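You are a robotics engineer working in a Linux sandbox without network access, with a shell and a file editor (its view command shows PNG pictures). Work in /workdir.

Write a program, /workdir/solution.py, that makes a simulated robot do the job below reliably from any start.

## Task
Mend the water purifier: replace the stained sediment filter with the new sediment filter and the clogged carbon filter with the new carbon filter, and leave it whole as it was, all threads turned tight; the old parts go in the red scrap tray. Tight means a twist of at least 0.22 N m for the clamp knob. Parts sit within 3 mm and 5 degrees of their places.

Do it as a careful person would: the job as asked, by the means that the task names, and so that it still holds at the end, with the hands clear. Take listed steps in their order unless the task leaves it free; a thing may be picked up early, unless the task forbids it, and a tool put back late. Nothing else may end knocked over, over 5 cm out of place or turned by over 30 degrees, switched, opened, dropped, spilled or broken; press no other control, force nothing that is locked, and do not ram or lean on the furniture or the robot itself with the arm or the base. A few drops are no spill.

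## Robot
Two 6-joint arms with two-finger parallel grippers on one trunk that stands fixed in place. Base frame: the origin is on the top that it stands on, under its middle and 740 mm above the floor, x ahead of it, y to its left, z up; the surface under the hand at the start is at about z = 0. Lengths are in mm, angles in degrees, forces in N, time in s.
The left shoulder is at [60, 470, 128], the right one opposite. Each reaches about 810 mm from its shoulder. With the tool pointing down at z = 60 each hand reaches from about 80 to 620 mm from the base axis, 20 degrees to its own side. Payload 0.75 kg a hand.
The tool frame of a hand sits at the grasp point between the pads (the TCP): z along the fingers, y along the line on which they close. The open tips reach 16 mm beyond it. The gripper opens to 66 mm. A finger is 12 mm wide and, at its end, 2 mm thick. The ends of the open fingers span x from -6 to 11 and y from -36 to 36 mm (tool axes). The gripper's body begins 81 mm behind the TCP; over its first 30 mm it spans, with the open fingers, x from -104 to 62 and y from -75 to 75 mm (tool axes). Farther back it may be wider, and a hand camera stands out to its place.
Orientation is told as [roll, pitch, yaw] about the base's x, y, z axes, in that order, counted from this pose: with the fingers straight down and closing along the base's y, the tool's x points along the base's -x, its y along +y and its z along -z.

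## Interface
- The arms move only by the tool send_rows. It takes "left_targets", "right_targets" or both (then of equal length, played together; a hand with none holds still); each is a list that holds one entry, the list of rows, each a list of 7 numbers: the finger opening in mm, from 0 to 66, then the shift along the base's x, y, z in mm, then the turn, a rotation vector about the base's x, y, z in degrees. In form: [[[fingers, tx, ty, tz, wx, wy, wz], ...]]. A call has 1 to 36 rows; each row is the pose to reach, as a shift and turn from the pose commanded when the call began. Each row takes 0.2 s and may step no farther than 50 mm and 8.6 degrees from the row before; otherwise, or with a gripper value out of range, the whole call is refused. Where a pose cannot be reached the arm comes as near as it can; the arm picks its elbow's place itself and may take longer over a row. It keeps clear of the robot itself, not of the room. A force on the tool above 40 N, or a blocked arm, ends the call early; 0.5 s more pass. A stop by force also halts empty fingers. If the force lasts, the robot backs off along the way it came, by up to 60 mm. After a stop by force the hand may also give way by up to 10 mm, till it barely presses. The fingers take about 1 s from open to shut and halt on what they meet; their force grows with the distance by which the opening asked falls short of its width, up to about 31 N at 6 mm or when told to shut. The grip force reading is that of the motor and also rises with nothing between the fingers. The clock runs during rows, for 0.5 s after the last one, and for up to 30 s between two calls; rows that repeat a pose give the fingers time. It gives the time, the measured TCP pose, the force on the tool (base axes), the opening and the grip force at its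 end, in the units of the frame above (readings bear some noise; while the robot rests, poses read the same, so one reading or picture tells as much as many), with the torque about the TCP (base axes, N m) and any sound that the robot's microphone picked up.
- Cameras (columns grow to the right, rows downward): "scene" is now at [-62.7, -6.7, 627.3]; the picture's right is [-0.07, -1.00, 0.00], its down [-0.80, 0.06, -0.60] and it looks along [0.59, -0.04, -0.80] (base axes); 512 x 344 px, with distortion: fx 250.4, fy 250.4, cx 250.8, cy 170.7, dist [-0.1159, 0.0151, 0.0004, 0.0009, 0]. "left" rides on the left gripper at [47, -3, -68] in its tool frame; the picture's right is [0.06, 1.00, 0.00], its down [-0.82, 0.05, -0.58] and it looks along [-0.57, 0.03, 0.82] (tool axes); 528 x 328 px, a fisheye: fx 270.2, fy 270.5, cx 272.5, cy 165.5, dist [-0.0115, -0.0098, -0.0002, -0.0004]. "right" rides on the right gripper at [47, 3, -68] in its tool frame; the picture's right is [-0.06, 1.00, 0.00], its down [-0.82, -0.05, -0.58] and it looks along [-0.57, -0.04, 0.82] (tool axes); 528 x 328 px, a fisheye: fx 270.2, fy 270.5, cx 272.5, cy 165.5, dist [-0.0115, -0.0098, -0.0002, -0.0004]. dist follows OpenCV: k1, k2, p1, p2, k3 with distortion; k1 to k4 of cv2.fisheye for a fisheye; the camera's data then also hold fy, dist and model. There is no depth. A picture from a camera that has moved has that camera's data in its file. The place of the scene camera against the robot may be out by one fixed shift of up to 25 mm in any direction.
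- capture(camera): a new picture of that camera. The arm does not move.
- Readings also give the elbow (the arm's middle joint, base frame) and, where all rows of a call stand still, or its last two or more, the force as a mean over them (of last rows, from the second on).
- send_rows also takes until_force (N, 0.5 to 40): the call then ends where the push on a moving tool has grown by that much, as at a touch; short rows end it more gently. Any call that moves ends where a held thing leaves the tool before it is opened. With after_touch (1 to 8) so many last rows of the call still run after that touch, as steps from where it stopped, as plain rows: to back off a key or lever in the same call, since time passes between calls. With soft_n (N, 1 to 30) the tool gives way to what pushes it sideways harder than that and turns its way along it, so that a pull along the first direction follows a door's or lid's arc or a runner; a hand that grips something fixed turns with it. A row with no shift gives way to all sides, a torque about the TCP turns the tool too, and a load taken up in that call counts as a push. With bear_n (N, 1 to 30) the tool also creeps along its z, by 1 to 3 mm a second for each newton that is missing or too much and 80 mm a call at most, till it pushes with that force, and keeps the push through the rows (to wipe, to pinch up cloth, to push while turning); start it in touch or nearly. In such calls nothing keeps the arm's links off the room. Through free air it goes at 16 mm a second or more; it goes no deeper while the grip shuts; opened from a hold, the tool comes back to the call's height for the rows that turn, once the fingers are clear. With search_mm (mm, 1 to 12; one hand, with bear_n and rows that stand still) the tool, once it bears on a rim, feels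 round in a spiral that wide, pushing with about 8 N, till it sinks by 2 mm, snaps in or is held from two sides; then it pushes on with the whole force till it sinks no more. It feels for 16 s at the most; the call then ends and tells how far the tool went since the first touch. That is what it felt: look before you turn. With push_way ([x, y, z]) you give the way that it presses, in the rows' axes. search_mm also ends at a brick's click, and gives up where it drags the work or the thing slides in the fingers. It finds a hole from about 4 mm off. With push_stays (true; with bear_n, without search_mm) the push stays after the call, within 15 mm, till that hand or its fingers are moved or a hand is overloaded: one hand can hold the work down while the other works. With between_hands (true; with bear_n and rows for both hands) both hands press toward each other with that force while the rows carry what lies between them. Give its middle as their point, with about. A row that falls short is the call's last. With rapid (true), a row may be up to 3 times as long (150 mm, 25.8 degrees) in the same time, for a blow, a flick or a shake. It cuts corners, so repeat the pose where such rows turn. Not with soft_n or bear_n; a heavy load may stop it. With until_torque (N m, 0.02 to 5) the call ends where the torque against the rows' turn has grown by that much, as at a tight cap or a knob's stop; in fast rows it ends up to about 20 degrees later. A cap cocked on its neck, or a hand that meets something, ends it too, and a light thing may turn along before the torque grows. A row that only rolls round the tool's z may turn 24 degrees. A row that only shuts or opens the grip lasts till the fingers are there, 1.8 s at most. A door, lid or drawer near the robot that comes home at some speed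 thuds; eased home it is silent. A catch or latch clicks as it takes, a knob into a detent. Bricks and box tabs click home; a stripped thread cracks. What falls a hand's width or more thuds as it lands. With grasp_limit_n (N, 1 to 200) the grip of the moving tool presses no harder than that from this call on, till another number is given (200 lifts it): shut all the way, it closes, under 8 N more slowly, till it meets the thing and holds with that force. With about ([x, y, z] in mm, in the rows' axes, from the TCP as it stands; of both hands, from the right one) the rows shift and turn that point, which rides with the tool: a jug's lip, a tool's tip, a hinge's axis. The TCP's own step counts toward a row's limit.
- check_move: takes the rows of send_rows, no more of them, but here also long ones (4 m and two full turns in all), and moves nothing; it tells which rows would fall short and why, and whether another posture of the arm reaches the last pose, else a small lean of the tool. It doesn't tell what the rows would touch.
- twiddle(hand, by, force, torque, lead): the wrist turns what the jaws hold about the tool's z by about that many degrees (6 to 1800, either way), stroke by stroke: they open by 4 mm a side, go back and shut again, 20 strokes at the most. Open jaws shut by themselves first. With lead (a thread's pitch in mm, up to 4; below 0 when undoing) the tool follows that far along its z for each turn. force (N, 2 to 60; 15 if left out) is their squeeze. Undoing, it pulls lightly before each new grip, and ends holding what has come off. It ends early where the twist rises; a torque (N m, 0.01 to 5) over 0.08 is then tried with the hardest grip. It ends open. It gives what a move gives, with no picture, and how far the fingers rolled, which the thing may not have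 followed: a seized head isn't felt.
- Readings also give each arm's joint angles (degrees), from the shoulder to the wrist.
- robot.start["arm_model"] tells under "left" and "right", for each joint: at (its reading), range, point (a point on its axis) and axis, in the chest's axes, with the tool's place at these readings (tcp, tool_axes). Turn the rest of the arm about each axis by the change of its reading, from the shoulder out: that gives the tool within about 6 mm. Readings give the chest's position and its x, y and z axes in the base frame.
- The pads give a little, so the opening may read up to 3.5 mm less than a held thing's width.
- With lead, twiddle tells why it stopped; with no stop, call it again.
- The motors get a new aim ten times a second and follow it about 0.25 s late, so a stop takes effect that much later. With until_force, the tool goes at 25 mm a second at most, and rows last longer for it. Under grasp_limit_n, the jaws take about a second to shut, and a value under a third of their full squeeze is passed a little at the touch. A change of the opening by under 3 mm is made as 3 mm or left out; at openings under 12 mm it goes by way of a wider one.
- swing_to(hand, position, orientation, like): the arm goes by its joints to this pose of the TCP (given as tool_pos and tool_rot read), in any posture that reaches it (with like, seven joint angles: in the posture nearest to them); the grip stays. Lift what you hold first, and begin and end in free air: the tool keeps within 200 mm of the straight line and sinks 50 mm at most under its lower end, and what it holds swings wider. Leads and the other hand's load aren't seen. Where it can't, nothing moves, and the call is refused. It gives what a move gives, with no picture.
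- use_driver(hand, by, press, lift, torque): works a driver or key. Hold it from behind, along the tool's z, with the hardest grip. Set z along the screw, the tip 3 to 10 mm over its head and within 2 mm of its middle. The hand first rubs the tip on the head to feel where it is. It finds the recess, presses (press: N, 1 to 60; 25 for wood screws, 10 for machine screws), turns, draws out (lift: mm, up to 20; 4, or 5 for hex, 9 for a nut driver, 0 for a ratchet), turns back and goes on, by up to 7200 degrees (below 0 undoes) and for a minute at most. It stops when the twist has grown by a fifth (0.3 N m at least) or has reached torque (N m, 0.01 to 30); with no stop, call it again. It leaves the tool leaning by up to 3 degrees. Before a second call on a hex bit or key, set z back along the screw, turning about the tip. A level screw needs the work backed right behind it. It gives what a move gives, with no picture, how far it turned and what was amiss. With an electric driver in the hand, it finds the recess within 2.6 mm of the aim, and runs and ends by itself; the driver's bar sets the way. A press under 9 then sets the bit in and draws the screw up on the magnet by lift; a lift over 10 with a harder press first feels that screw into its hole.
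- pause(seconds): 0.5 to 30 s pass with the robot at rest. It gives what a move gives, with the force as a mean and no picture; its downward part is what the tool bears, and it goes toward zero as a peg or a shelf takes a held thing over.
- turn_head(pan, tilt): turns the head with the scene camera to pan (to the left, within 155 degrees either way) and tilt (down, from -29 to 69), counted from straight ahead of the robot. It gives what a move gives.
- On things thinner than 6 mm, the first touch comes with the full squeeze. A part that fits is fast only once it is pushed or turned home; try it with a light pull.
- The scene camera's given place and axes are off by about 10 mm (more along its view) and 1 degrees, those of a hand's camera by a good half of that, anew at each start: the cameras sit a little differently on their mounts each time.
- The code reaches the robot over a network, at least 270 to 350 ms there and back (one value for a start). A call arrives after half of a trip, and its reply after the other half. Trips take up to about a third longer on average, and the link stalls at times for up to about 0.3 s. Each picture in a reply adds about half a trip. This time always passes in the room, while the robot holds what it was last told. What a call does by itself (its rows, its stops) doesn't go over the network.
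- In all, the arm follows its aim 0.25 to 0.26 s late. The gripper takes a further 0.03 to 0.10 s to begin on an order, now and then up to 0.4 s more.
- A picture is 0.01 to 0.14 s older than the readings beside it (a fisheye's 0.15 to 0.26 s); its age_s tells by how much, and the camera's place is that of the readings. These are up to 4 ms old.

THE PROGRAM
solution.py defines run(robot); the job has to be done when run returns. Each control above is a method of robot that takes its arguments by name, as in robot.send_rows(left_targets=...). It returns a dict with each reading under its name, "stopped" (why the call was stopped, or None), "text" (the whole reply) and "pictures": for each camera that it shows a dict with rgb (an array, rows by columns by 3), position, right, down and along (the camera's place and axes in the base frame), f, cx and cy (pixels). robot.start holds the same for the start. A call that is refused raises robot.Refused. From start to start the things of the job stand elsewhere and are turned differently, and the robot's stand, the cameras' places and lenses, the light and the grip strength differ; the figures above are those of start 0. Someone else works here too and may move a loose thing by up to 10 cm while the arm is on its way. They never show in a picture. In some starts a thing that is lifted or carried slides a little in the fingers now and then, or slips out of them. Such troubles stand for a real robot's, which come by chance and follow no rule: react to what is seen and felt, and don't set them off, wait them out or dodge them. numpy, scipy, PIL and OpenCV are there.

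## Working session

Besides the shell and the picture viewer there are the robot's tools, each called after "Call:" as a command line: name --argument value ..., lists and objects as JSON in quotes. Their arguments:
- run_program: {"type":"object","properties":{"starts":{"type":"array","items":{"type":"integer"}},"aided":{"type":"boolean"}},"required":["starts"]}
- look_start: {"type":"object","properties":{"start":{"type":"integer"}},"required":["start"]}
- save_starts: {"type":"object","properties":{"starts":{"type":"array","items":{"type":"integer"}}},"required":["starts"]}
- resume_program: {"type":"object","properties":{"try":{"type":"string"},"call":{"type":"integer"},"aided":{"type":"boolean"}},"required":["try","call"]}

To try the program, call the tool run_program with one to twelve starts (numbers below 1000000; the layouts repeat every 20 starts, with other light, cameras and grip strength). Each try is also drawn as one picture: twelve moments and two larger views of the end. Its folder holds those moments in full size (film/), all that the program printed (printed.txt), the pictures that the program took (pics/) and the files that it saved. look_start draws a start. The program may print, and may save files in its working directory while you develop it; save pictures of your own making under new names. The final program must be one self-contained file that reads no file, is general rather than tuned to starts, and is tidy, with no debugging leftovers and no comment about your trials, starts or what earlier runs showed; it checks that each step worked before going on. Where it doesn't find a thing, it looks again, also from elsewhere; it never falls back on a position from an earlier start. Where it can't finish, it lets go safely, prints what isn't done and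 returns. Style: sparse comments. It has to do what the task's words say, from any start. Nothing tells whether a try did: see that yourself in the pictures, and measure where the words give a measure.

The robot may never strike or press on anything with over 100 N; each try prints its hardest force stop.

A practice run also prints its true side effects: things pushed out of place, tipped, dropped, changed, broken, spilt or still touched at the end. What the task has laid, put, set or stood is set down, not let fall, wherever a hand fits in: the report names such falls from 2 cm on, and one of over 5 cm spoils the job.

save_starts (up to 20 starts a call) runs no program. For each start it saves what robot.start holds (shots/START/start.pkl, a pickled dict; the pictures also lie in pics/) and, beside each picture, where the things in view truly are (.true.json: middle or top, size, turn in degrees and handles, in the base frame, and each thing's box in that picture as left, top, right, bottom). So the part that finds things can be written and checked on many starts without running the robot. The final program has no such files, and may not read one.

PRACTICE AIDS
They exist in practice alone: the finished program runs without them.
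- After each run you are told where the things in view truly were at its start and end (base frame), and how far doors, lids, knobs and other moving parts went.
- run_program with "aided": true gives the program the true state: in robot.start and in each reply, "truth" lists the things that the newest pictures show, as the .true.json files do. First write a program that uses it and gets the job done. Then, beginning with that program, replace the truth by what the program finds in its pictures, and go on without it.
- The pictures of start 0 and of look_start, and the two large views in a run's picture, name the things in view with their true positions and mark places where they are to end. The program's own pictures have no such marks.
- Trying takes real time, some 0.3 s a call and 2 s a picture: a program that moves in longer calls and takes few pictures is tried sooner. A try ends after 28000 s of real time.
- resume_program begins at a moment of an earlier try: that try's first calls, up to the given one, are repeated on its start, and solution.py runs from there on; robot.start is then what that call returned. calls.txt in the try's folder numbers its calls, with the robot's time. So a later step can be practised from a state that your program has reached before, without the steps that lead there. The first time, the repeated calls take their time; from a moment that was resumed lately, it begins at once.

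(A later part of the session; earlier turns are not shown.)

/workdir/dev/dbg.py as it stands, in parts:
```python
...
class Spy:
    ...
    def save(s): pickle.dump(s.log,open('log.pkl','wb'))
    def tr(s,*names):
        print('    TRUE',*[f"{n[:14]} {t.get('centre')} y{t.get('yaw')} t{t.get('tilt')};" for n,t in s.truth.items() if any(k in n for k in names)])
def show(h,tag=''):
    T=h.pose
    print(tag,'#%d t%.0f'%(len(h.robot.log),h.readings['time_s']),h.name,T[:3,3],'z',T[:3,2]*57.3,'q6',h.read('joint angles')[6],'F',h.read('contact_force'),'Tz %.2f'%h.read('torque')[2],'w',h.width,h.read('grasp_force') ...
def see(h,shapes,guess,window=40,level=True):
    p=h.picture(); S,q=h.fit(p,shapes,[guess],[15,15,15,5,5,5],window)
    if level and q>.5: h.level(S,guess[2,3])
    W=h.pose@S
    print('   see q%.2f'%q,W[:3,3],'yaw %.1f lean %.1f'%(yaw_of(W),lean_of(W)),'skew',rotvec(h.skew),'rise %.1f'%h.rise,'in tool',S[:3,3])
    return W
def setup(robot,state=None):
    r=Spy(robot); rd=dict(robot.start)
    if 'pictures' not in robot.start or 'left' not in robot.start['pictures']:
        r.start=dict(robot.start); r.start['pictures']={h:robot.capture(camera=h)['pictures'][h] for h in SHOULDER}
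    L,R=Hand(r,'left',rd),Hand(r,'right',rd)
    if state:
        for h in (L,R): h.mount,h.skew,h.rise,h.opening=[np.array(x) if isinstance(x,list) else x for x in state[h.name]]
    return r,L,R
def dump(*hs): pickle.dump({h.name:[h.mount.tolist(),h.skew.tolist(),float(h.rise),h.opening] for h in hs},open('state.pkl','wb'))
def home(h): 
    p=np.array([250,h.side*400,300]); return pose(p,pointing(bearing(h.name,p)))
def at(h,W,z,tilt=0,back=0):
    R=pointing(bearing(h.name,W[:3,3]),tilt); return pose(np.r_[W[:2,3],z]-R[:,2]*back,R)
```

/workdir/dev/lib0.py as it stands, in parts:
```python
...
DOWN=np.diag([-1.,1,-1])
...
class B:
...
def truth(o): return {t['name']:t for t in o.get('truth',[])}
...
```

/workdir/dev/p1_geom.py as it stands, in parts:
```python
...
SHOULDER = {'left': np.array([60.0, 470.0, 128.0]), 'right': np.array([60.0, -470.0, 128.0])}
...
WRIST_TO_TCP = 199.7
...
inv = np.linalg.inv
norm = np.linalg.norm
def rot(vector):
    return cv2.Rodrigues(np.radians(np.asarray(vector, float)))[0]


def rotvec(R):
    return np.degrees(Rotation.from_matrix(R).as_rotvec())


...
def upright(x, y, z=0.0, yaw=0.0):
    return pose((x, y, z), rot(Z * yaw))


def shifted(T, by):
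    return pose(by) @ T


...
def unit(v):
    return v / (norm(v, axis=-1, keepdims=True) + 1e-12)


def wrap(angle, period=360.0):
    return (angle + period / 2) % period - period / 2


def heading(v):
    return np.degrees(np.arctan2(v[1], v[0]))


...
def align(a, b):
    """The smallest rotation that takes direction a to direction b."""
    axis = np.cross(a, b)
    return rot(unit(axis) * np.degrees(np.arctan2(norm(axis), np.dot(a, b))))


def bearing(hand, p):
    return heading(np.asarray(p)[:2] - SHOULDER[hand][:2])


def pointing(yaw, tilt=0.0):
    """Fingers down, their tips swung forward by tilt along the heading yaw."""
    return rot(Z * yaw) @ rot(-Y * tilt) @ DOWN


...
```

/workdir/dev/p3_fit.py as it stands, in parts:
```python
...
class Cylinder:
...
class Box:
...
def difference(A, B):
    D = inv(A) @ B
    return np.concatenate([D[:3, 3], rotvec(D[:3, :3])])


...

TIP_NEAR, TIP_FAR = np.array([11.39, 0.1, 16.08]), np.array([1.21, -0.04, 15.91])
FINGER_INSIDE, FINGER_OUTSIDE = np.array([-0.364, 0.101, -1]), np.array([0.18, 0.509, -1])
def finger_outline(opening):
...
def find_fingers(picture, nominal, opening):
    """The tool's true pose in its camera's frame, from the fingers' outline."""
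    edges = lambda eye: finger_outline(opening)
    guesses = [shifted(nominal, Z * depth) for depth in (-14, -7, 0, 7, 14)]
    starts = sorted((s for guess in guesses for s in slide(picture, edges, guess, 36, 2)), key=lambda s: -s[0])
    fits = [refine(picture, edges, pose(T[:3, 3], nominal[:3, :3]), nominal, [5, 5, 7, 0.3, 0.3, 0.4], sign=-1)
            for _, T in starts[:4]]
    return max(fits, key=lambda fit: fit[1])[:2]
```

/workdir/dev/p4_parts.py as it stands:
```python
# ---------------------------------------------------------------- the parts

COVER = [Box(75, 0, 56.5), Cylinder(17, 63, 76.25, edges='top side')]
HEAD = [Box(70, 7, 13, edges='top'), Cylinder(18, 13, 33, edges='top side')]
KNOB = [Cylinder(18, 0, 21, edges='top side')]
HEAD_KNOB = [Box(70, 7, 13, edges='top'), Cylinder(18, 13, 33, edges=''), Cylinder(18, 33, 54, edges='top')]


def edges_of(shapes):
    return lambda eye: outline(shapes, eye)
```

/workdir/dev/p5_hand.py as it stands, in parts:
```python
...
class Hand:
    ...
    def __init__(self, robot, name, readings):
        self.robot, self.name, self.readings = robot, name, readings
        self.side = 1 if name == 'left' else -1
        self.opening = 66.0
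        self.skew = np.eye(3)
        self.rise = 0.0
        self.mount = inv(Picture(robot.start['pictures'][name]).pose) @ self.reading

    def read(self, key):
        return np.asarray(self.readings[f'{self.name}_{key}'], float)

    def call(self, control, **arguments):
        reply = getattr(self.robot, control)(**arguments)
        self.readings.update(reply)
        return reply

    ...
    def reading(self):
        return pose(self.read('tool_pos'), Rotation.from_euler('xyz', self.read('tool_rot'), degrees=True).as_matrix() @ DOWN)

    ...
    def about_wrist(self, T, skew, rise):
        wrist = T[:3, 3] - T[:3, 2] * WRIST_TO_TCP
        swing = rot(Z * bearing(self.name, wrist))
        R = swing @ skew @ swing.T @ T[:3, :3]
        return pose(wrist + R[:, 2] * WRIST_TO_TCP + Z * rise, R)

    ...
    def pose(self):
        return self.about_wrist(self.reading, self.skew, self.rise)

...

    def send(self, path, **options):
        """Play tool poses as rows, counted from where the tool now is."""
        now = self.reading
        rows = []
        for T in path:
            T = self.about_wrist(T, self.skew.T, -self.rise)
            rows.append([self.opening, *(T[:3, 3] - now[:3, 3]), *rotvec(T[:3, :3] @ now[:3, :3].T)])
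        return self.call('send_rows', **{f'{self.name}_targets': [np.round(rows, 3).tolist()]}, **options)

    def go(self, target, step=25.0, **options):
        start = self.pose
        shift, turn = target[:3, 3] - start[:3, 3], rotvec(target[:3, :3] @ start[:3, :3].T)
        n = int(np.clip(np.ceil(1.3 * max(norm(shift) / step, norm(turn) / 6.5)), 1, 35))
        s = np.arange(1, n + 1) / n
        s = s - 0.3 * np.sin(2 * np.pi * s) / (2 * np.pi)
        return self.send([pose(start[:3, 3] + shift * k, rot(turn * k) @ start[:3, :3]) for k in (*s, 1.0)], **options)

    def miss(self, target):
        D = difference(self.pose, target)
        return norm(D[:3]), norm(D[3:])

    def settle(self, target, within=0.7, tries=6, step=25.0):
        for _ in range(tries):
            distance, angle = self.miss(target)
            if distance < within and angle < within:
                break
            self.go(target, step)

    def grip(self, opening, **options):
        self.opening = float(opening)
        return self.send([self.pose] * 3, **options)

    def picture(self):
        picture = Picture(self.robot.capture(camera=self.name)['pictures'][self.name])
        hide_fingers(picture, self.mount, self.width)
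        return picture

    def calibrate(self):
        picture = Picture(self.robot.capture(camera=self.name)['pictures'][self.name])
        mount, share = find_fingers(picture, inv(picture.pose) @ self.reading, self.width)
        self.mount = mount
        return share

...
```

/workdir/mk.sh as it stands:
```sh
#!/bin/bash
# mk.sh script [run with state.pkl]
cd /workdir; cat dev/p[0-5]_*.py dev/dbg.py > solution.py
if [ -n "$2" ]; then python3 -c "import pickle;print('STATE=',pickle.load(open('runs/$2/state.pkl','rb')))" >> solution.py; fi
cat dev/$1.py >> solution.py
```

View /workdir/v/m.png

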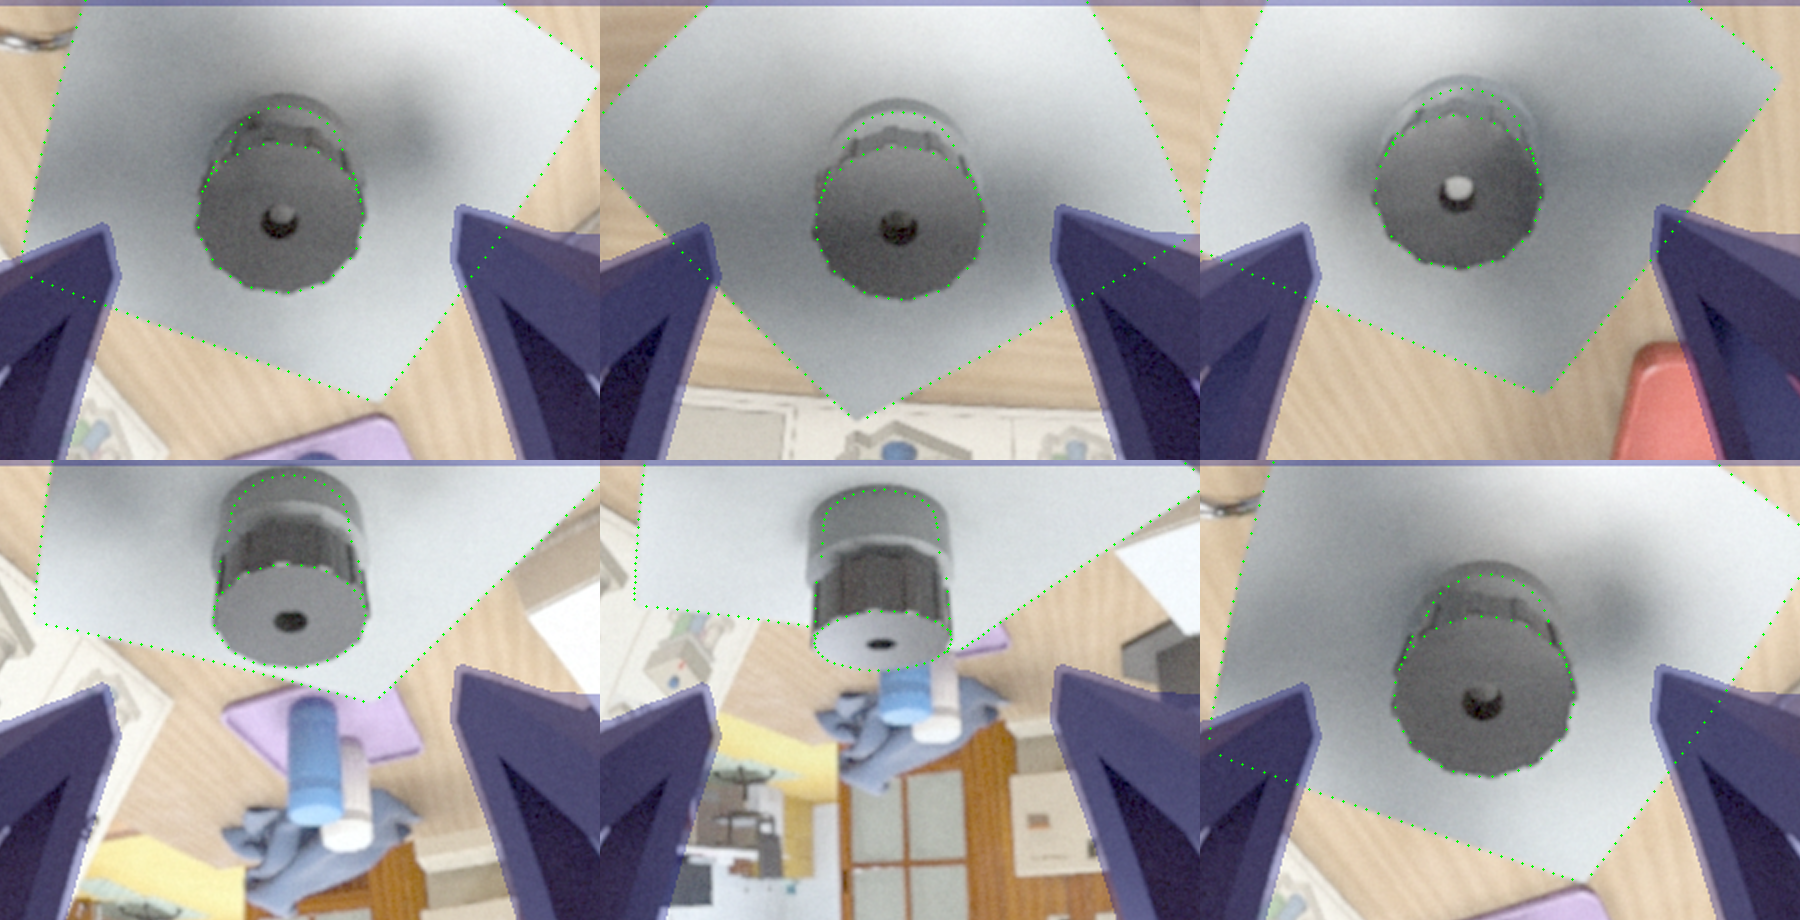

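```bash
cd /workdir; python3 - <<'E'
import re
f='dev/p3_fit.py'; s=open(f).read()
s=s.replace("np.array([11.39, 0.1, 16.08]), np.array([1.21, -0.04, 15.91])","np.array([8.69, 0.1, 16.08]), np.array([-1.49, -0.04, 15.91])")
s=s.replace("    edges = lambda eye: finger_outline(opening)\n","    edges = lambda eye: finger_outline(opening)\n    nominal = nominal @ pose(X * 2.7)\n")
open(f,'w').write(s)
f='dev/p1_geom.py'; s=open(f).read()
s+='''def joints(hand, T):
    """The six joint angles of a tool pose, elbow up."""
    wrist = T[:3, 3] - T[:3, 2] * WRIST_TO_TCP - SHOULDER[hand]
    upper, crank = np.hypot(59.6, 300), np.degrees(np.arctan2(59.6, 300))
    bend = np.arccos(np.clip((wrist @ wrist - upper ** 2 - 300 ** 2) / (600 * upper), -1, 1))
    raised = np.arctan2(norm(wrist[:2]), wrist[2]) - np.arctan2(300 * np.sin(bend), upper + 300 * np.cos(bend))
    forearm = rot(Z * heading(wrist)) @ rot(Y * np.degrees(raised + bend))
    return np.array([heading(wrist), np.degrees(raised) - crank, np.degrees(bend) + crank,
                     *Rotation.from_matrix(forearm.T @ T[:3, :3]).as_euler('ZYZ', degrees=True)])


def tool_at(hand, q):
    upper = rot(Z * q[0]) @ rot(Y * q[1])
    forearm = upper @ rot(Y * q[2])
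    R = forearm @ rot(Z * q[3]) @ rot(Y * q[4]) @ rot(Z * q[5])
    return pose(SHOULDER[hand] + upper @ [59.6, 0, 300] + forearm[:, 2] * 300 + R[:, 2] * WRIST_TO_TCP, R)


def spin_of(hand, T):
    """The tool's turn about the vertical, counted from the arm's own plane."""
    flat = align(T[:3, 2], -Z) @ T[:3, :3]
    return wrap(heading(-flat[:, 0]) - bearing(hand, T[:3, 3] - T[:3, 2] * WRIST_TO_TCP))


def between(hand, A, B, share):
    """A pose on the straight way from A to B that keeps the wrist within its range."""
    p, z = A[:3, 3] + (B[:3, 3] - A[:3, 3]) * share, unit(A[:3, 2] + (B[:3, 2] - A[:3, 2]) * share)
    first, last = (bearing(hand, T[:3, 3] - T[:3, 2] * WRIST_TO_TCP) + spin_of(hand, T) for T in (A, B))
    return pose(p, align(-Z, z) @ pointing(first + (last - first) * share))


'''
open(f,'w').write(s)
f='dev/p5_hand.py'; s=open(f).read()
a=s.index("    def go(self"); b=s.index("    def grip(self")
s=s[:a]+'''    def way(self, target, step):
        start = self.pose
        turn = 4 * norm(difference(start, between(self.name, start, target, 0.25))[3:])
        n = int(np.ceil(1.3 * max(norm(target[:3, 3] - start[:3, 3]) / step, turn / 7.0, 0.1)))
        shares = np.arange(1, n + 1) / n
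        return [between(self.name, start, target, s) for s in shares - 0.3 * np.sin(2 * np.pi * shares) / (2 * np.pi)]

    def wiggle(self, target, size=0.9, rows=12):
        """A fading shake of each joint, which frees it from its friction."""
        q = joints(self.name, target)
        rest = tool_at(self.name, q)
        return [target @ inv(rest) @ tool_at(self.name, q + np.array([1, 1, -1, 1, -1, 1]) * a * (-1) ** i)
                for i, a in enumerate(np.linspace(size, 0.1, rows))]

    def go(self, target, step=25.0, wiggle=False, **options):
        while True:
            path = self.way(target, step) + (self.wiggle(target) if wiggle else []) + [target]
            reply = self.send(path[:36], **options)
            if len(path) <= 36 or reply['stopped']:
                return reply

    def settle(self, target, within=0.6, tries=5, step=25.0):
        for _ in range(tries):
            off = target[:3, 3] - self.pose[:3, 3]
            if norm(off * [1, 1, 0.35]) < within and norm(difference(self.pose, target)[3:]) < within:
                break
            self.go(target, step, wiggle=True)

'''+s[b:]
open(f,'w').write(s)
f='dev/p4_parts.py'; s=open(f).read()
s=s.replace("Box(70, 7, 13","Box(70, 7, 14").replace("Cylinder(18, 13, 33","Cylinder(20, 14, 33")
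open(f,'w').write(s)
E
python3 - <<'E'
import pickle,numpy as np
s=pickle.load(open('/workdir/runs/009_start1/state.pkl','rb'))
for h in s:
    M=np.array(s[h][0]); M[:3,3]+=M[:3,0]*2.7; s[h][0]=M.tolist()
pickle.dump(s,open('/workdir/runs/009_start1/state.pkl','wb'))
E
cat > dev/e9.py <<'E'
def run(robot):
    r,L,R=setup(robot,STATE); h=R
    W=see(h,HEAD_KNOB,upright(249,-9,119,-50),10)
    for k in range(3):
        T=at(h,W,190)@pose(R=rot(Z*160)); h.settle(T); W=see(h,HEAD_KNOB,W,10)
        T=at(h,W,173+k)@pose(R=rot(Z*160)); h.settle(T,step=6); show(h,'pre')
        h.grip(0); show(h,'grip')
        for j in range(4):
            T=h.pose
            h.send([shifted(T,Z*i*.1)@pose(R=rot(-Z*10*i)) for i in range(1,9)]); show(h,' turn')
        h.picture(); r.tr('knob','head','water')
        h.grip(66); show(h,'open')
    dump(L,R); r.save()
E
./mk.sh e9 009_start1
```

```text
(no output)
```

Call:
resume_program --try "runs/009_start1" --call 78 --aided true

```text
start 1: the program ran to its end; ended at 305 s after 57 calls; force stops 0; side effects: none; picture: runs/011_start1/film.png
truly, at the start (base frame, mm): water purifier middle [259.0, -27.0, 83.0], turned -49.0 degrees; new sediment filter middle [346.0, 339.0, 54.0], turned -90.0 degrees; new carbon filter middle [346.0, 267.0, 54.0], turned -90.0 degrees; mineral filter middle [245.0, 48.0, 76.0], turned -49.0 degrees; purifier cover middle [241.0, -6.0, 164.0], turned -49.0 degrees; stained sediment filter middle [188.0, -2.0, 76.0], turned -49.0 degrees; clogged carbon filter middle [238.0, -59.0, 76.0], turned -49.0 degrees; scrap top [324.0, -295.0, 4.0], turned -111.0 degrees; red scrap tray middle [324.0, -295.0, 15.0], turned -111.0 degrees; purple spares tray middle [346.0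, 303.0, 7.0], turned -90.0 degrees; purifier leaflet middle [545.0, -5.0, 133.0], turned -89.0 degrees
truly, at the end (base frame, mm): water purifier middle [255.0, -26.0, 83.0], turned -46.0 degrees; new sediment filter middle [346.0, 339.0, 54.0], turned -90.0 degrees; new carbon filter middle [346.0, 267.0, 54.0], turned -90.0 degrees; membrane filter middle [290.0, -7.0, 76.0], turned -46.0 degrees; mineral filter middle [236.0, 48.0, 76.0], turned -46.0 degrees; filter head middle [236.0, -6.0, 136.0], turned -46.0 degrees; purifier cover middle [69.0, 198.0, 39.0], turned -68.0 degrees; clamp knob middle [236.0, -6.0, 166.0], turned -178.0 degrees; stained sediment filter middle [182.0, -6.0, 76.0], turned -46.0 degrees; clogged carbon filter middle [235.0, -60.0, 76.0], turned -46.0 degrees; scrap top [324.0, -295.0, 4.0], turned -111.0 degrees; purifier leaflet middle [545.0, -5.0, 133.0], turned -89.0 degrees; purple spares tray middle [346.0, 303.0, 7.0], turned -90.0 degrees; red scrap tray middle [324.0, -295.0, 15.0], turned -111.0 degrees; blue shorts middle [461.0, 528.0, 34.0], its own corners (two of the hem, then the upper outer ends) [[471.0, 574.0, 1.0], [342.0, 565.0, 1.0], [343.0, 460.0, 6.0], [491.0, 435.0, 2.0]], the middle of its top edge [385.0, 508.0, 1.0], 18% lying open
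ht [253.3 -10.3 173.1] z [ -3.9  -2.5 -57.1] q6 -80.0 F [-2.7 -6.6 -2.8] Tz -0.11 w 34.8 33.5
 turn #18 t185 right [252.6  -7.8 174.4] z [ -4.8  -3.3 -57. ] q6 -159.9 F [-4.3 -5.7 -1.8] Tz -0.08 w 34.2 32.8
    TRUE water purifier [259.0, -27.0, 83.0] y-49.0 t0; filter head [241.0, -6.0, 136.0] y-49.0 t0; clamp knob [241.0, -6.0, 164.0] y-95.0 t0;
open #20 t188 right [252.6  -7.6 174.3] z [ -4.9  -3.2 -57. ] q6 -160.1 F [1.3 2.2 1. ] Tz -0.02 w 66.0 0.0
   see q0.85 [250.7 -11.7 119. ] yaw -49.9 lean 0.0 skew [-0.9 -1.6 -0. ] rise -1.2 in tool [ 2.   2.5 65.6]
pre #32 t237 right [251.6 -11.1 176.4] z [ -0.1   0.1 -57.3] q6 160.1 F [1.8 4.5 2.4] Tz -0.02 w 66.0 0.1
grip #33 t240 right [250.7 -10.8 176.3] z [ -0.2   0.2 -57.3] q6 160.1 F [3.2 6.2 3.7] Tz 0.01 w 34.8 33.5
 turn #34 t242 right [250.8 -10.9 176.4] z [ -1.4   0.1 -57.3] q6 80.4 F [-3.1 -6.  -6.6] Tz -0.11 w 34.8 33.2
 turn #35 t244 right [251.1 -11.4 176.8] z [ -2.4  -0.7 -57.2] q6 0.2 F [-3.1 -5.  -7. ] Tz -0.11 w 35.0 32.6
 turn #36 t247 right [251.7 -11.  177.3] z [ -3.5  -1.3 -57.2] q6 -79.8 F [-3.2 -5.9 -8.4] Tz -0.09 w 35.0 32.7
 turn #37 t249 right [251.8 -10.5 178.1] z [ -4.4  -2.4 -57.1] q6 -160.0 F [-3.9 -4.4 -6.5] Tz -0.10 w 34.8 32.5
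    TRUE water purifier [259.0, -27.0, 83.0] y-49.0 t0; filter head [241.0, -6.0, 136.0] y-49.0 t0; clamp knob [241.0, -6.0, 165.0] y-137.0 t0;
open #39 t252 right [251.8 -10.3 178.1] z [ -4.4  -2.3 -57.1] q6 -160.2 F [1.2 2.3 1. ] Tz 0.01 w 66.0 0.0
   see q0.83 [249.9 -13.6 119. ] yaw -50.0 lean 0.0 skew [-0.9 -1.1  0. ] rise -1.7 in tool [ 0.3  0.6 69.9]
pre #48 t291 right [249.9 -14.3 172.8] z [ -0.2  -0.2 -57.3] q6 159.7 F [ 1.8  4.3 -0.1] Tz -0.01 w 66.0 0.0
grip #49 t293 right [249.8 -14.5 172.8] z [ -0.2  -0.2 -57.3] q6 159.7 F [4.3 9.5 3.7] Tz 0.00 w 34.8 32.8
 turn #50 t295 right [251.8 -13.1 173.4] z [ -1.9  -0.7 -57.3] q6 79.9 F [-3.4 -5.4 -4. ] Tz -0.15 w 34.8 33.4
 turn #51 t298 right [246.9 -12.2 174.3] z [ -3.6  -1.5 -57.2] q6 -0.3 F [-4.7 -5.1 -2.6] Tz -0.14 w 35.0 32.9
 turn #52 t300 right [244.3 -11.7 174.8] z [ -5.4  -2.5 -57. ] q6 -80.4 F [-4.6 -5.7 -1.2] Tz -0.10 w 35.2 33.4
 turn #53 t303 right [244.8 -13.3 177.2] z [ -7.   -3.6 -56.8] q6 -160.4 F [-5.5 -8.1 -5.5] Tz -0.12 w 35.2 32.9
    TRUE water purifier [255.0, -26.0, 83.0] y-46.0 t0; filter head [236.0, -6.0, 136.0] y-46.0 t0; clamp knob [236.0, -6.0, 166.0] y-178.0 t0;
open #55 t305 right [244.9 -13.4 177.2] z [ -7.   -3.6 -56.8] q6 -161.0 F [0.9 1.6 0.6] Tz 0.01 w 66.0 0.0
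```

```bash
cd /workdir; head -8 runs/011_start1/printed.txt | cut -c1-200; python3 - <<'E'
f='dev/p5_hand.py'; s=open(f).read()
a=s.index("    def send(self"); b=s.index("    def way(self")
s=s[:a]+'''    def send(self, path, **options):
        """Play tool poses as rows. The command keeps the lead that it now has over the reading."""
        now = self.reading
        swing = rot(Z * bearing(self.name, now[:3, 3]))
        lead = swing.T @ self.aim @ now[:3, :3].T @ swing
        rows = []
        for T in path:
            T = self.about_wrist(T, self.skew.T, -self.rise)
            swing = rot(Z * bearing(self.name, T[:3, 3]))
            aim = swing @ lead @ swing.T @ T[:3, :3]
            turn = rotvec(aim @ self.aim.T)
            if rows and norm(turn) > 1 and norm(turn - rows[-1][4:]) > 180:
                turn = turn - 360 * unit(turn)
            rows.append([self.opening, *(T[:3, 3] - now[:3, 3]), *turn])
        reply = self.call('send_rows', **{f'{self.name}_targets': [np.round(rows, 3).tolist()]}, **options)
        now = self.reading
        if 'now the measured' in (reply['stopped'] or ''):
            aim = now[:3, :3]
        elif reply['stopped'] or norm(rotvec(aim @ now[:3, :3].T)) > 4:
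            aim = swing @ lead @ swing.T @ now[:3, :3]
        self.aim = aim
        return reply

    def roll(self, target, by, climb=0.0, rate=20.0, **options):
        """Turn about the tool's own axis, starting from the pose target."""
        n = int(np.ceil(abs(by) / rate))
        shares = [*(np.arange(1, n + 1) / n), 1.0]
        return self.send([shifted(target, Z * climb * s) @ pose(R=rot(Z * by * s)) for s in shares], **options)

'''+s[b:]
s=s.replace("        self.rise = 0.0\n","        self.rise = 0.0\n        self.aim = DOWN if norm(rotvec(DOWN @ self.reading[:3, :3].T)) < 3 else self.reading[:3, :3]\n")
open(f,'w').write(s)
f='dev/dbg.py'; s=open(f).read()
s=s.replace("h.mount,h.skew,h.rise,h.opening=","h.mount,h.skew,h.rise,h.opening,h.aim=").replace("float(h.rise),h.opening]","float(h.rise),h.opening,h.aim.tolist()]")
s=s.replace("'F',h.read","'lead',rotvec(h.aim@h.reading[:3,:3].T),'F',h.read")
open(f,'w').write(s)
E
cat > dev/e10.py <<'E'
PLATE=[Box(70,7,14,edges='top')]
def run(robot):
    r,L,R=setup(robot)
    c=r.truth['purifier cover']; W=upright(*c['centre'][:2],125,c['yaw'])
    for h in (L,R): h.go(home(h)); h.calibrate()
    h=R
    h.go(at(h,W,205,10,45)); W=see(h,COVER,W)
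    h.settle(at(h,W,205,10,25),1.5); W=see(h,COVER,W,10)
    h.settle(at(h,W,205,10)@pose(-X*2),step=8); W=see(h,COVER,W,0); show(h)
    h.grip(0); show(h,'grip'); see(h,COVER,W,0,False)
    h.go(shifted(h.pose,Z*62),8)
    h.go(pose([70,-200,265],pointing(88,10))); h.go(pose([70,-200,95],pointing(88,10)))
    h.go(pose([70,-200,70],pointing(88,10)),4,until_force=6)
    h.grip(66); h.go(shifted(h.pose,Z*60)); h.go(home(h))
    h=L; W=shifted(W,-Z*6)
    h.go(at(h,W,205)); W=see(h,HEAD_KNOB,W)
    for s in (-80,-160,0,80,160):
        h.settle(at(h,W,195)@pose(R=rot(Z*s)),1.5); V=see(h,HEAD_KNOB,W,10,False)
    W=see(h,HEAD_KNOB,W,10)
    h.opening=48; up=0
    for k in range(8):
        T=at(h,W,174+up)@pose(R=rot(Z*160)); h.settle(T,step=6); show(h,'pre')
        h.grip(0)
        h.roll(h.pose,-320,1.1); show(h,' turn'); up+=1.1
        h.grip(48); h.roll(h.pose,320); h.picture(); r.tr('knob','head','water')
    dump(L,R); r.save()
E
./mk.sh e10
```

```text
   see q0.91 [250.7  -8.8 119. ] yaw -50.1 lean 0.0 skew [-0.6 -2.2 -0. ] rise -0.6 in tool [ 0.2 -0.  79.1]
   see q0.90 [250.9  -9.5 119. ] yaw -50.0 lean 0.0 skew [-0.8 -2.   0. ] rise -0.8 in tool [ 1.3 -1.1 68.4]
pre #13 t173 right [249.8  -8.9 173. ] z [  0.1   0.1 -57.3] q6 159.9 F [0.9 1.3 1.4] Tz 0.01 w 66.0 0.1
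grip #14 t175 right [251.   -8.3 173.1] z [  0.2   0.4 -57.3] q6 159.9 F [-0.9 -1.3  0.6] Tz 0.04 w 34.8 32.9
 turn #15 t178 right [249.2  -9.4 173.4] z [ -1.1  -0.3 -57.3] q6 80.4 F [-3.7 -8.8 -0.1] Tz -0.08 w 34.6 32.5
 turn #16 t180 right [250.6 -11.3 173.5] z [ -2.1  -1.7 -57.2] q6 0.0 F [ -5.1 -10.4   0.3] Tz -0.09 w 34.4 32.7
 turn #17 t182 right [253.3 -10.3 173.1] z [ -3.9  -2.5 -57.1] q6 -80.0 F [-2.7 -6.6 -2.8] Tz -0.11 w 34.8 33.5
 turn #18 t185 right [252.6  -7.8 174.4] z [ -4.8  -3.3 -57. ] q6 -159.9 F [-4.3 -5.7 -1.8] Tz -0.08 w 34.2 32.8
```

Call:
run_program --starts '[14]' --aided true

```text
start 14: the program ran to its end; ended at 325 s after 108 calls; force stops 0; side effects: none; picture: runs/012_start14/film.png
truly, at the start (base frame, mm): water purifier middle [304.0, -10.0, 83.0], turned -70.0 degrees; new sediment filter middle [364.0, 335.0, 54.0], turned 40.0 degrees; new carbon filter middle [383.0, 266.0, 54.0], turned -89.0 degrees; purifier cover middle [295.0, 16.0, 164.0], turned -70.0 degrees; stained sediment filter middle [246.0, 39.0, 76.0], turned -70.0 degrees; clogged carbon filter middle [272.0, -33.0, 76.0], turned -70.0 degrees; scrap top [324.0, -313.0, 4.0], turned -116.0 degrees; red scrap tray middle [324.0, -313.0, 15.0], turned -116.0 degrees; purple spares tray middle [382.0, 302.0, 7.0], turned -89.0 degrees; purifier leaflet middle [603.0, -51.0, 133.0], turned -88.0 degrees
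truly, at the end (base frame, mm): water purifier middle [304.0, -10.0, 83.0], turned -70.0 degrees; new sediment filter middle [364.0, 335.0, 54.0], turned 40.0 degrees; new carbon filter middle [383.0, 266.0, 54.0], turned -89.0 degrees; filter head middle [295.0, 16.0, 136.0], turned -70.0 degrees; purifier cover middle [82.0, -209.0, 39.0], turned -50.0 degrees; clamp knob middle [295.0, 16.0, 170.0], turned -52.0 degrees; stained sediment filter middle [246.0, 39.0, 76.0], turned -70.0 degrees; clogged carbon filter middle [272.0, -33.0, 76.0], turned -70.0 degrees; scrap top [324.0, -313.0, 4.0], turned -116.0 degrees; red scrap tray middle [324.0, -313.0, 15.0], turned -116.0 degrees; purifier leaflet middle [603.0, -51.0, 133.0], turned -88.0 degrees; purple spares tray middle [382.0, 302.0, 7.0], turned -89.0 degrees
6.0] y-70.0 t0; clamp knob [295.0, 16.0, 165.0] y-150.0 t0;
pre #63 t195 left [297.7  15.7 178.7] z [  0.1  -0.1 -57.3] q6 -159.8 lead [-1.2 -0.5  0.1] F [-0.2 -0.1  0.8] Tz -0.03 w 48.3 0.1
 turn #65 t201 left [298.1  15.5 179.3] z [  0.1  -0.2 -57.3] q6 159.6 lead [-1.1 -0.5  0.5] F [ 3.2 -5.5  2. ] Tz -0.11 w 32.3 33.4
    TRUE water purifier [304.0, -10.0, 83.0] y-70.0 t0; filter head [295.0, 16.0, 136.0] y-70.0 t0; clamp knob [295.0, 16.0, 166.0] y168.0 t0;
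pre #68 t207 left [297.3  16.3 176. ] z [ -0.2   0.  -57.3] q6 -159.7 lead [-1.3 -0.8 -0.2] F [ 0.7 -3.2  1.2] Tz 0.07 w 48.3 0.0
 turn #70 t214 left [297.9  15.5 177.1] z [ -0.   -0.1 -57.3] q6 159.6 lead [-1.2 -0.6  0.5] F [ 6.  -8.2  1.7] Tz -0.10 w 32.3 33.5
    TRUE water purifier [304.0, -10.0, 83.0] y-70.0 t0; filter head [295.0, 16.0, 136.0] y-70.0 t0; clamp knob [295.0, 16.0, 167.0] y123.0 t0;
pre #73 t220 left [297.9  15.8 178.1] z [ -0.1  -0.  -57.3] q6 -159.7 lead [-1.2 -0.7 -0.2] F [ 1.8 -2.8 -0.5] Tz 0.06 w 48.3 0.0
 turn #75 t226 left [298.1  14.7 179. ] z [ -0.   -0.2 -57.3] q6 159.6 lead [-1.1 -0.6  0.6] F [-3.8  7.4 -3.1] Tz -0.13 w 32.5 33.4
    TRUE water purifier [304.0, -10.0, 83.0] y-70.0 t0; filter head [295.0, 16.0, 136.0] y-70.0 t0; clamp knob [295.0, 16.0, 168.0] y78.0 t0;
pre #83 t252 left [297.4  17.3 178.8] z [ -0.1   0.3 -57.3] q6 -160.1 lead [-1.8 -0.9  0.2] F [-0.4 -0.3 -1.4] Tz -0.01 w 48.3 0.1
 turn #85 t258 left [298.2  15.1 179.8] z [  0.1  -0.4 -57.3] q6 159.2 lead [-1.2 -0.7  0.8] F [ 1.2 -0.3 -0.7] Tz -0.12 w 32.3 33.5
    TRUE water purifier [304.0, -10.0, 83.0] y-70.0 t0; filter head [295.0, 16.0, 136.0] y-70.0 t0; clamp knob [295.0, 16.0, 169.0] y32.0 t0;
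pre #93 t282 left [298.7  14.2 180. ] z [  0.2  -0.5 -57.3] q6 -160.2 lead [-1.3 -0.7  0.1] F [ 5.  -9.6  3.1] Tz -0.01 w 48.3 0.1
 turn #95 t288 left [298.3  14.4 181.3] z [  0.1  -0.3 -57.3] q6 159.4 lead [-1.5 -0.8  0.7] F [ 0.9 -0.8 -0.3] Tz -0.08 w 32.5 32.9
    TRUE water purifier [304.0, -10.0, 83.0] y-70.0 t0; filter head [295.0, 16.0, 136.0] y-70.0 t0; clamp knob [295.0, 16.0, 170.0] y-10.0 t0;
pre #103 t313 left [297.3  15.6 181. ] z [ -0.1  -0.2 -57.3] q6 -159.9 lead [-1.3 -0.7  0.1] F [ 3.  -6.4  2.1] Tz -0.04 w 47.7 0.1
 turn #105 t318 left [297.3  15.9 184.9] z [ -0.1  -0.3 -57.3] q6 159.7 lead [-1.2 -0.8  0.4] F [-0.2 -0.3  0.2] Tz -0.10 w 33.6 32.4
    TRUE water purifier [304.0, -10.0, 83.0] y-70.0 t0; filter head [295.0, 16.0, 136.0] y-70.0 t0; clamp knob [295.0, 16.0, 170.0] y-52.0 t0;
```

```bash
cd /workdir; head -22 runs/012_start14/printed.txt | cut -c1-200
```

```text
   see q0.50 [301.9  31.4 129.9] yaw -72.8 lean 5.6 skew [0. 0. 0.] rise 0.0 in tool [ -9.3   3.2 116.2]
   see q0.59 [283.6  21.1 129.9] yaw -71.6 lean 0.0 skew [1.6 2.4 0. ] rise 6.8 in tool [ 18.3   2.  103.7]
   see q0.83 [281.2  24.8 129.9] yaw -72.2 lean 0.0 skew [2.7 1.7 0. ] rise 7.1 in tool [16.5 -1.5 75.6]
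 #12 t32 right [281.9  26.7 207.3] z [  3.5  10.2 -56.3] q6 -0.2 lead [ 1.7 -0.7 -0.4] F [-4.2 -7.9 -4.4] Tz 0.02 w 65.9 0.0
grip #13 t35 right [282.2  27.2 207.5] z [  3.6  10.3 -56.3] q6 -0.2 lead [ 1.6 -0.7 -0.3] F [-2.7 -7.2  0. ] Tz 0.03 w 32.8 32.9
   see q0.83 [280.8  24.7 130. ] yaw -72.1 lean 0.1 skew [2.7 1.7 0. ] rise 7.1 in tool [17.5 -1.2 75.6]
   STOP 18 stopped in row 8 (right hand): the force on the tool changed by as muc
   see q0.63 [285.8  28.5 123.9] yaw -69.6 lean 0.0 skew [-1.5  1.7  0. ] rise 1.7 in tool [-10.   10.6  76.2]
   see q0.72 [286.3  25.5 122.9] yaw -71.0 lean 2.1 skew [-1.5  1.7  0. ] rise 1.7 in tool [ 1.3 -2.5 73.6]
   see q0.64 [286.   27.3 121.6] yaw -71.9 lean 1.0 skew [-1.5  1.7  0. ] rise 1.7 in tool [ 1.8 -1.3 73.3]
   see q0.63 [286.   27.5 123.3] yaw -69.7 lean 0.7 skew [-1.5  1.7  0. ] rise 1.7 in tool [-0.9 -1.6 73.4]
   see q0.89 [287.   25.1 122.5] yaw -70.9 lean 3.1 skew [-1.5  1.7  0. ] rise 1.7 in tool [-1.   4.2 71.9]
   see q0.79 [286.6  25.4 122.8] yaw -70.7 lean 2.9 skew [-1.5  1.7  0. ] rise 1.7 in tool [ 2.4  0.2 73.3]
   see q0.84 [297.6  16.  123.9] yaw -70.8 lean 0.0 skew [-0.3 -1.   0. ] rise 2.3 in tool [ 2.4  0.3 73.4]
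pre #43 t133 left [298.7  15.1 174. ] z [  0.2  -0.4 -57.3] q6 -160.1 lead [-1.6 -0.8 -0. ] F [  4.7 -10.3   2.6] Tz 0.00 w 48.1 0.1
 turn #45 t139 left [297.9  14.8 175. ] z [  0.3  -0.3 -57.3] q6 159.5 lead [-1.6 -0.7  0.5] F [-1.5  1.6 -3.2] Tz -0.15 w 32.8 32.6
    TRUE water purifier [304.0, -10.0, 83.0] y-70.0 t0; filter head [295.0, 16.0, 136.0] y-70.0 t0; clamp knob [295.0, 16.0, 164.0] y-110.0 t0;
pre #53 t164 left [297.7  16.8 176.6] z [  0.1   0.1 -57.3] q6 -160.2 lead [-1.5 -0.8  0.3] F [-2.2  5.7 -2.3] Tz -0.01 w 47.7 0.1
 turn #55 t170 left [297.7  15.9 177.4] z [  0.4  -0.  -57.3] q6 159.5 lead [-1.4 -0.6  0.8] F [-3.3  8.7 -3. ] Tz -0.12 w 32.3 32.4
    TRUE water purifier [304.0, -10.0, 83.0] y-70.0 t0; filter head [295.0, 16.0, 136.0] y-70.0 t0; clamp knob [295.0, 16.0, 165.0] y-150.0 t0;
pre #63 t195 left [297.7  15.7 178.7] z [  0.1  -0.1 -57.3] q6 -159.8 lead [-1.2 -0.5  0.1] F [-0.2 -0.1  0.8] Tz -0.03 w 48.3 0.1
 turn #65 t201 left [298.1  15.5 179.3] z [  0.1  -0.2 -57.3] q6 159.6 lead [-1.1 -0.5  0.5] F [ 3.2 -5.5  2. ] Tz -0.11 w 32.3 33.4
```

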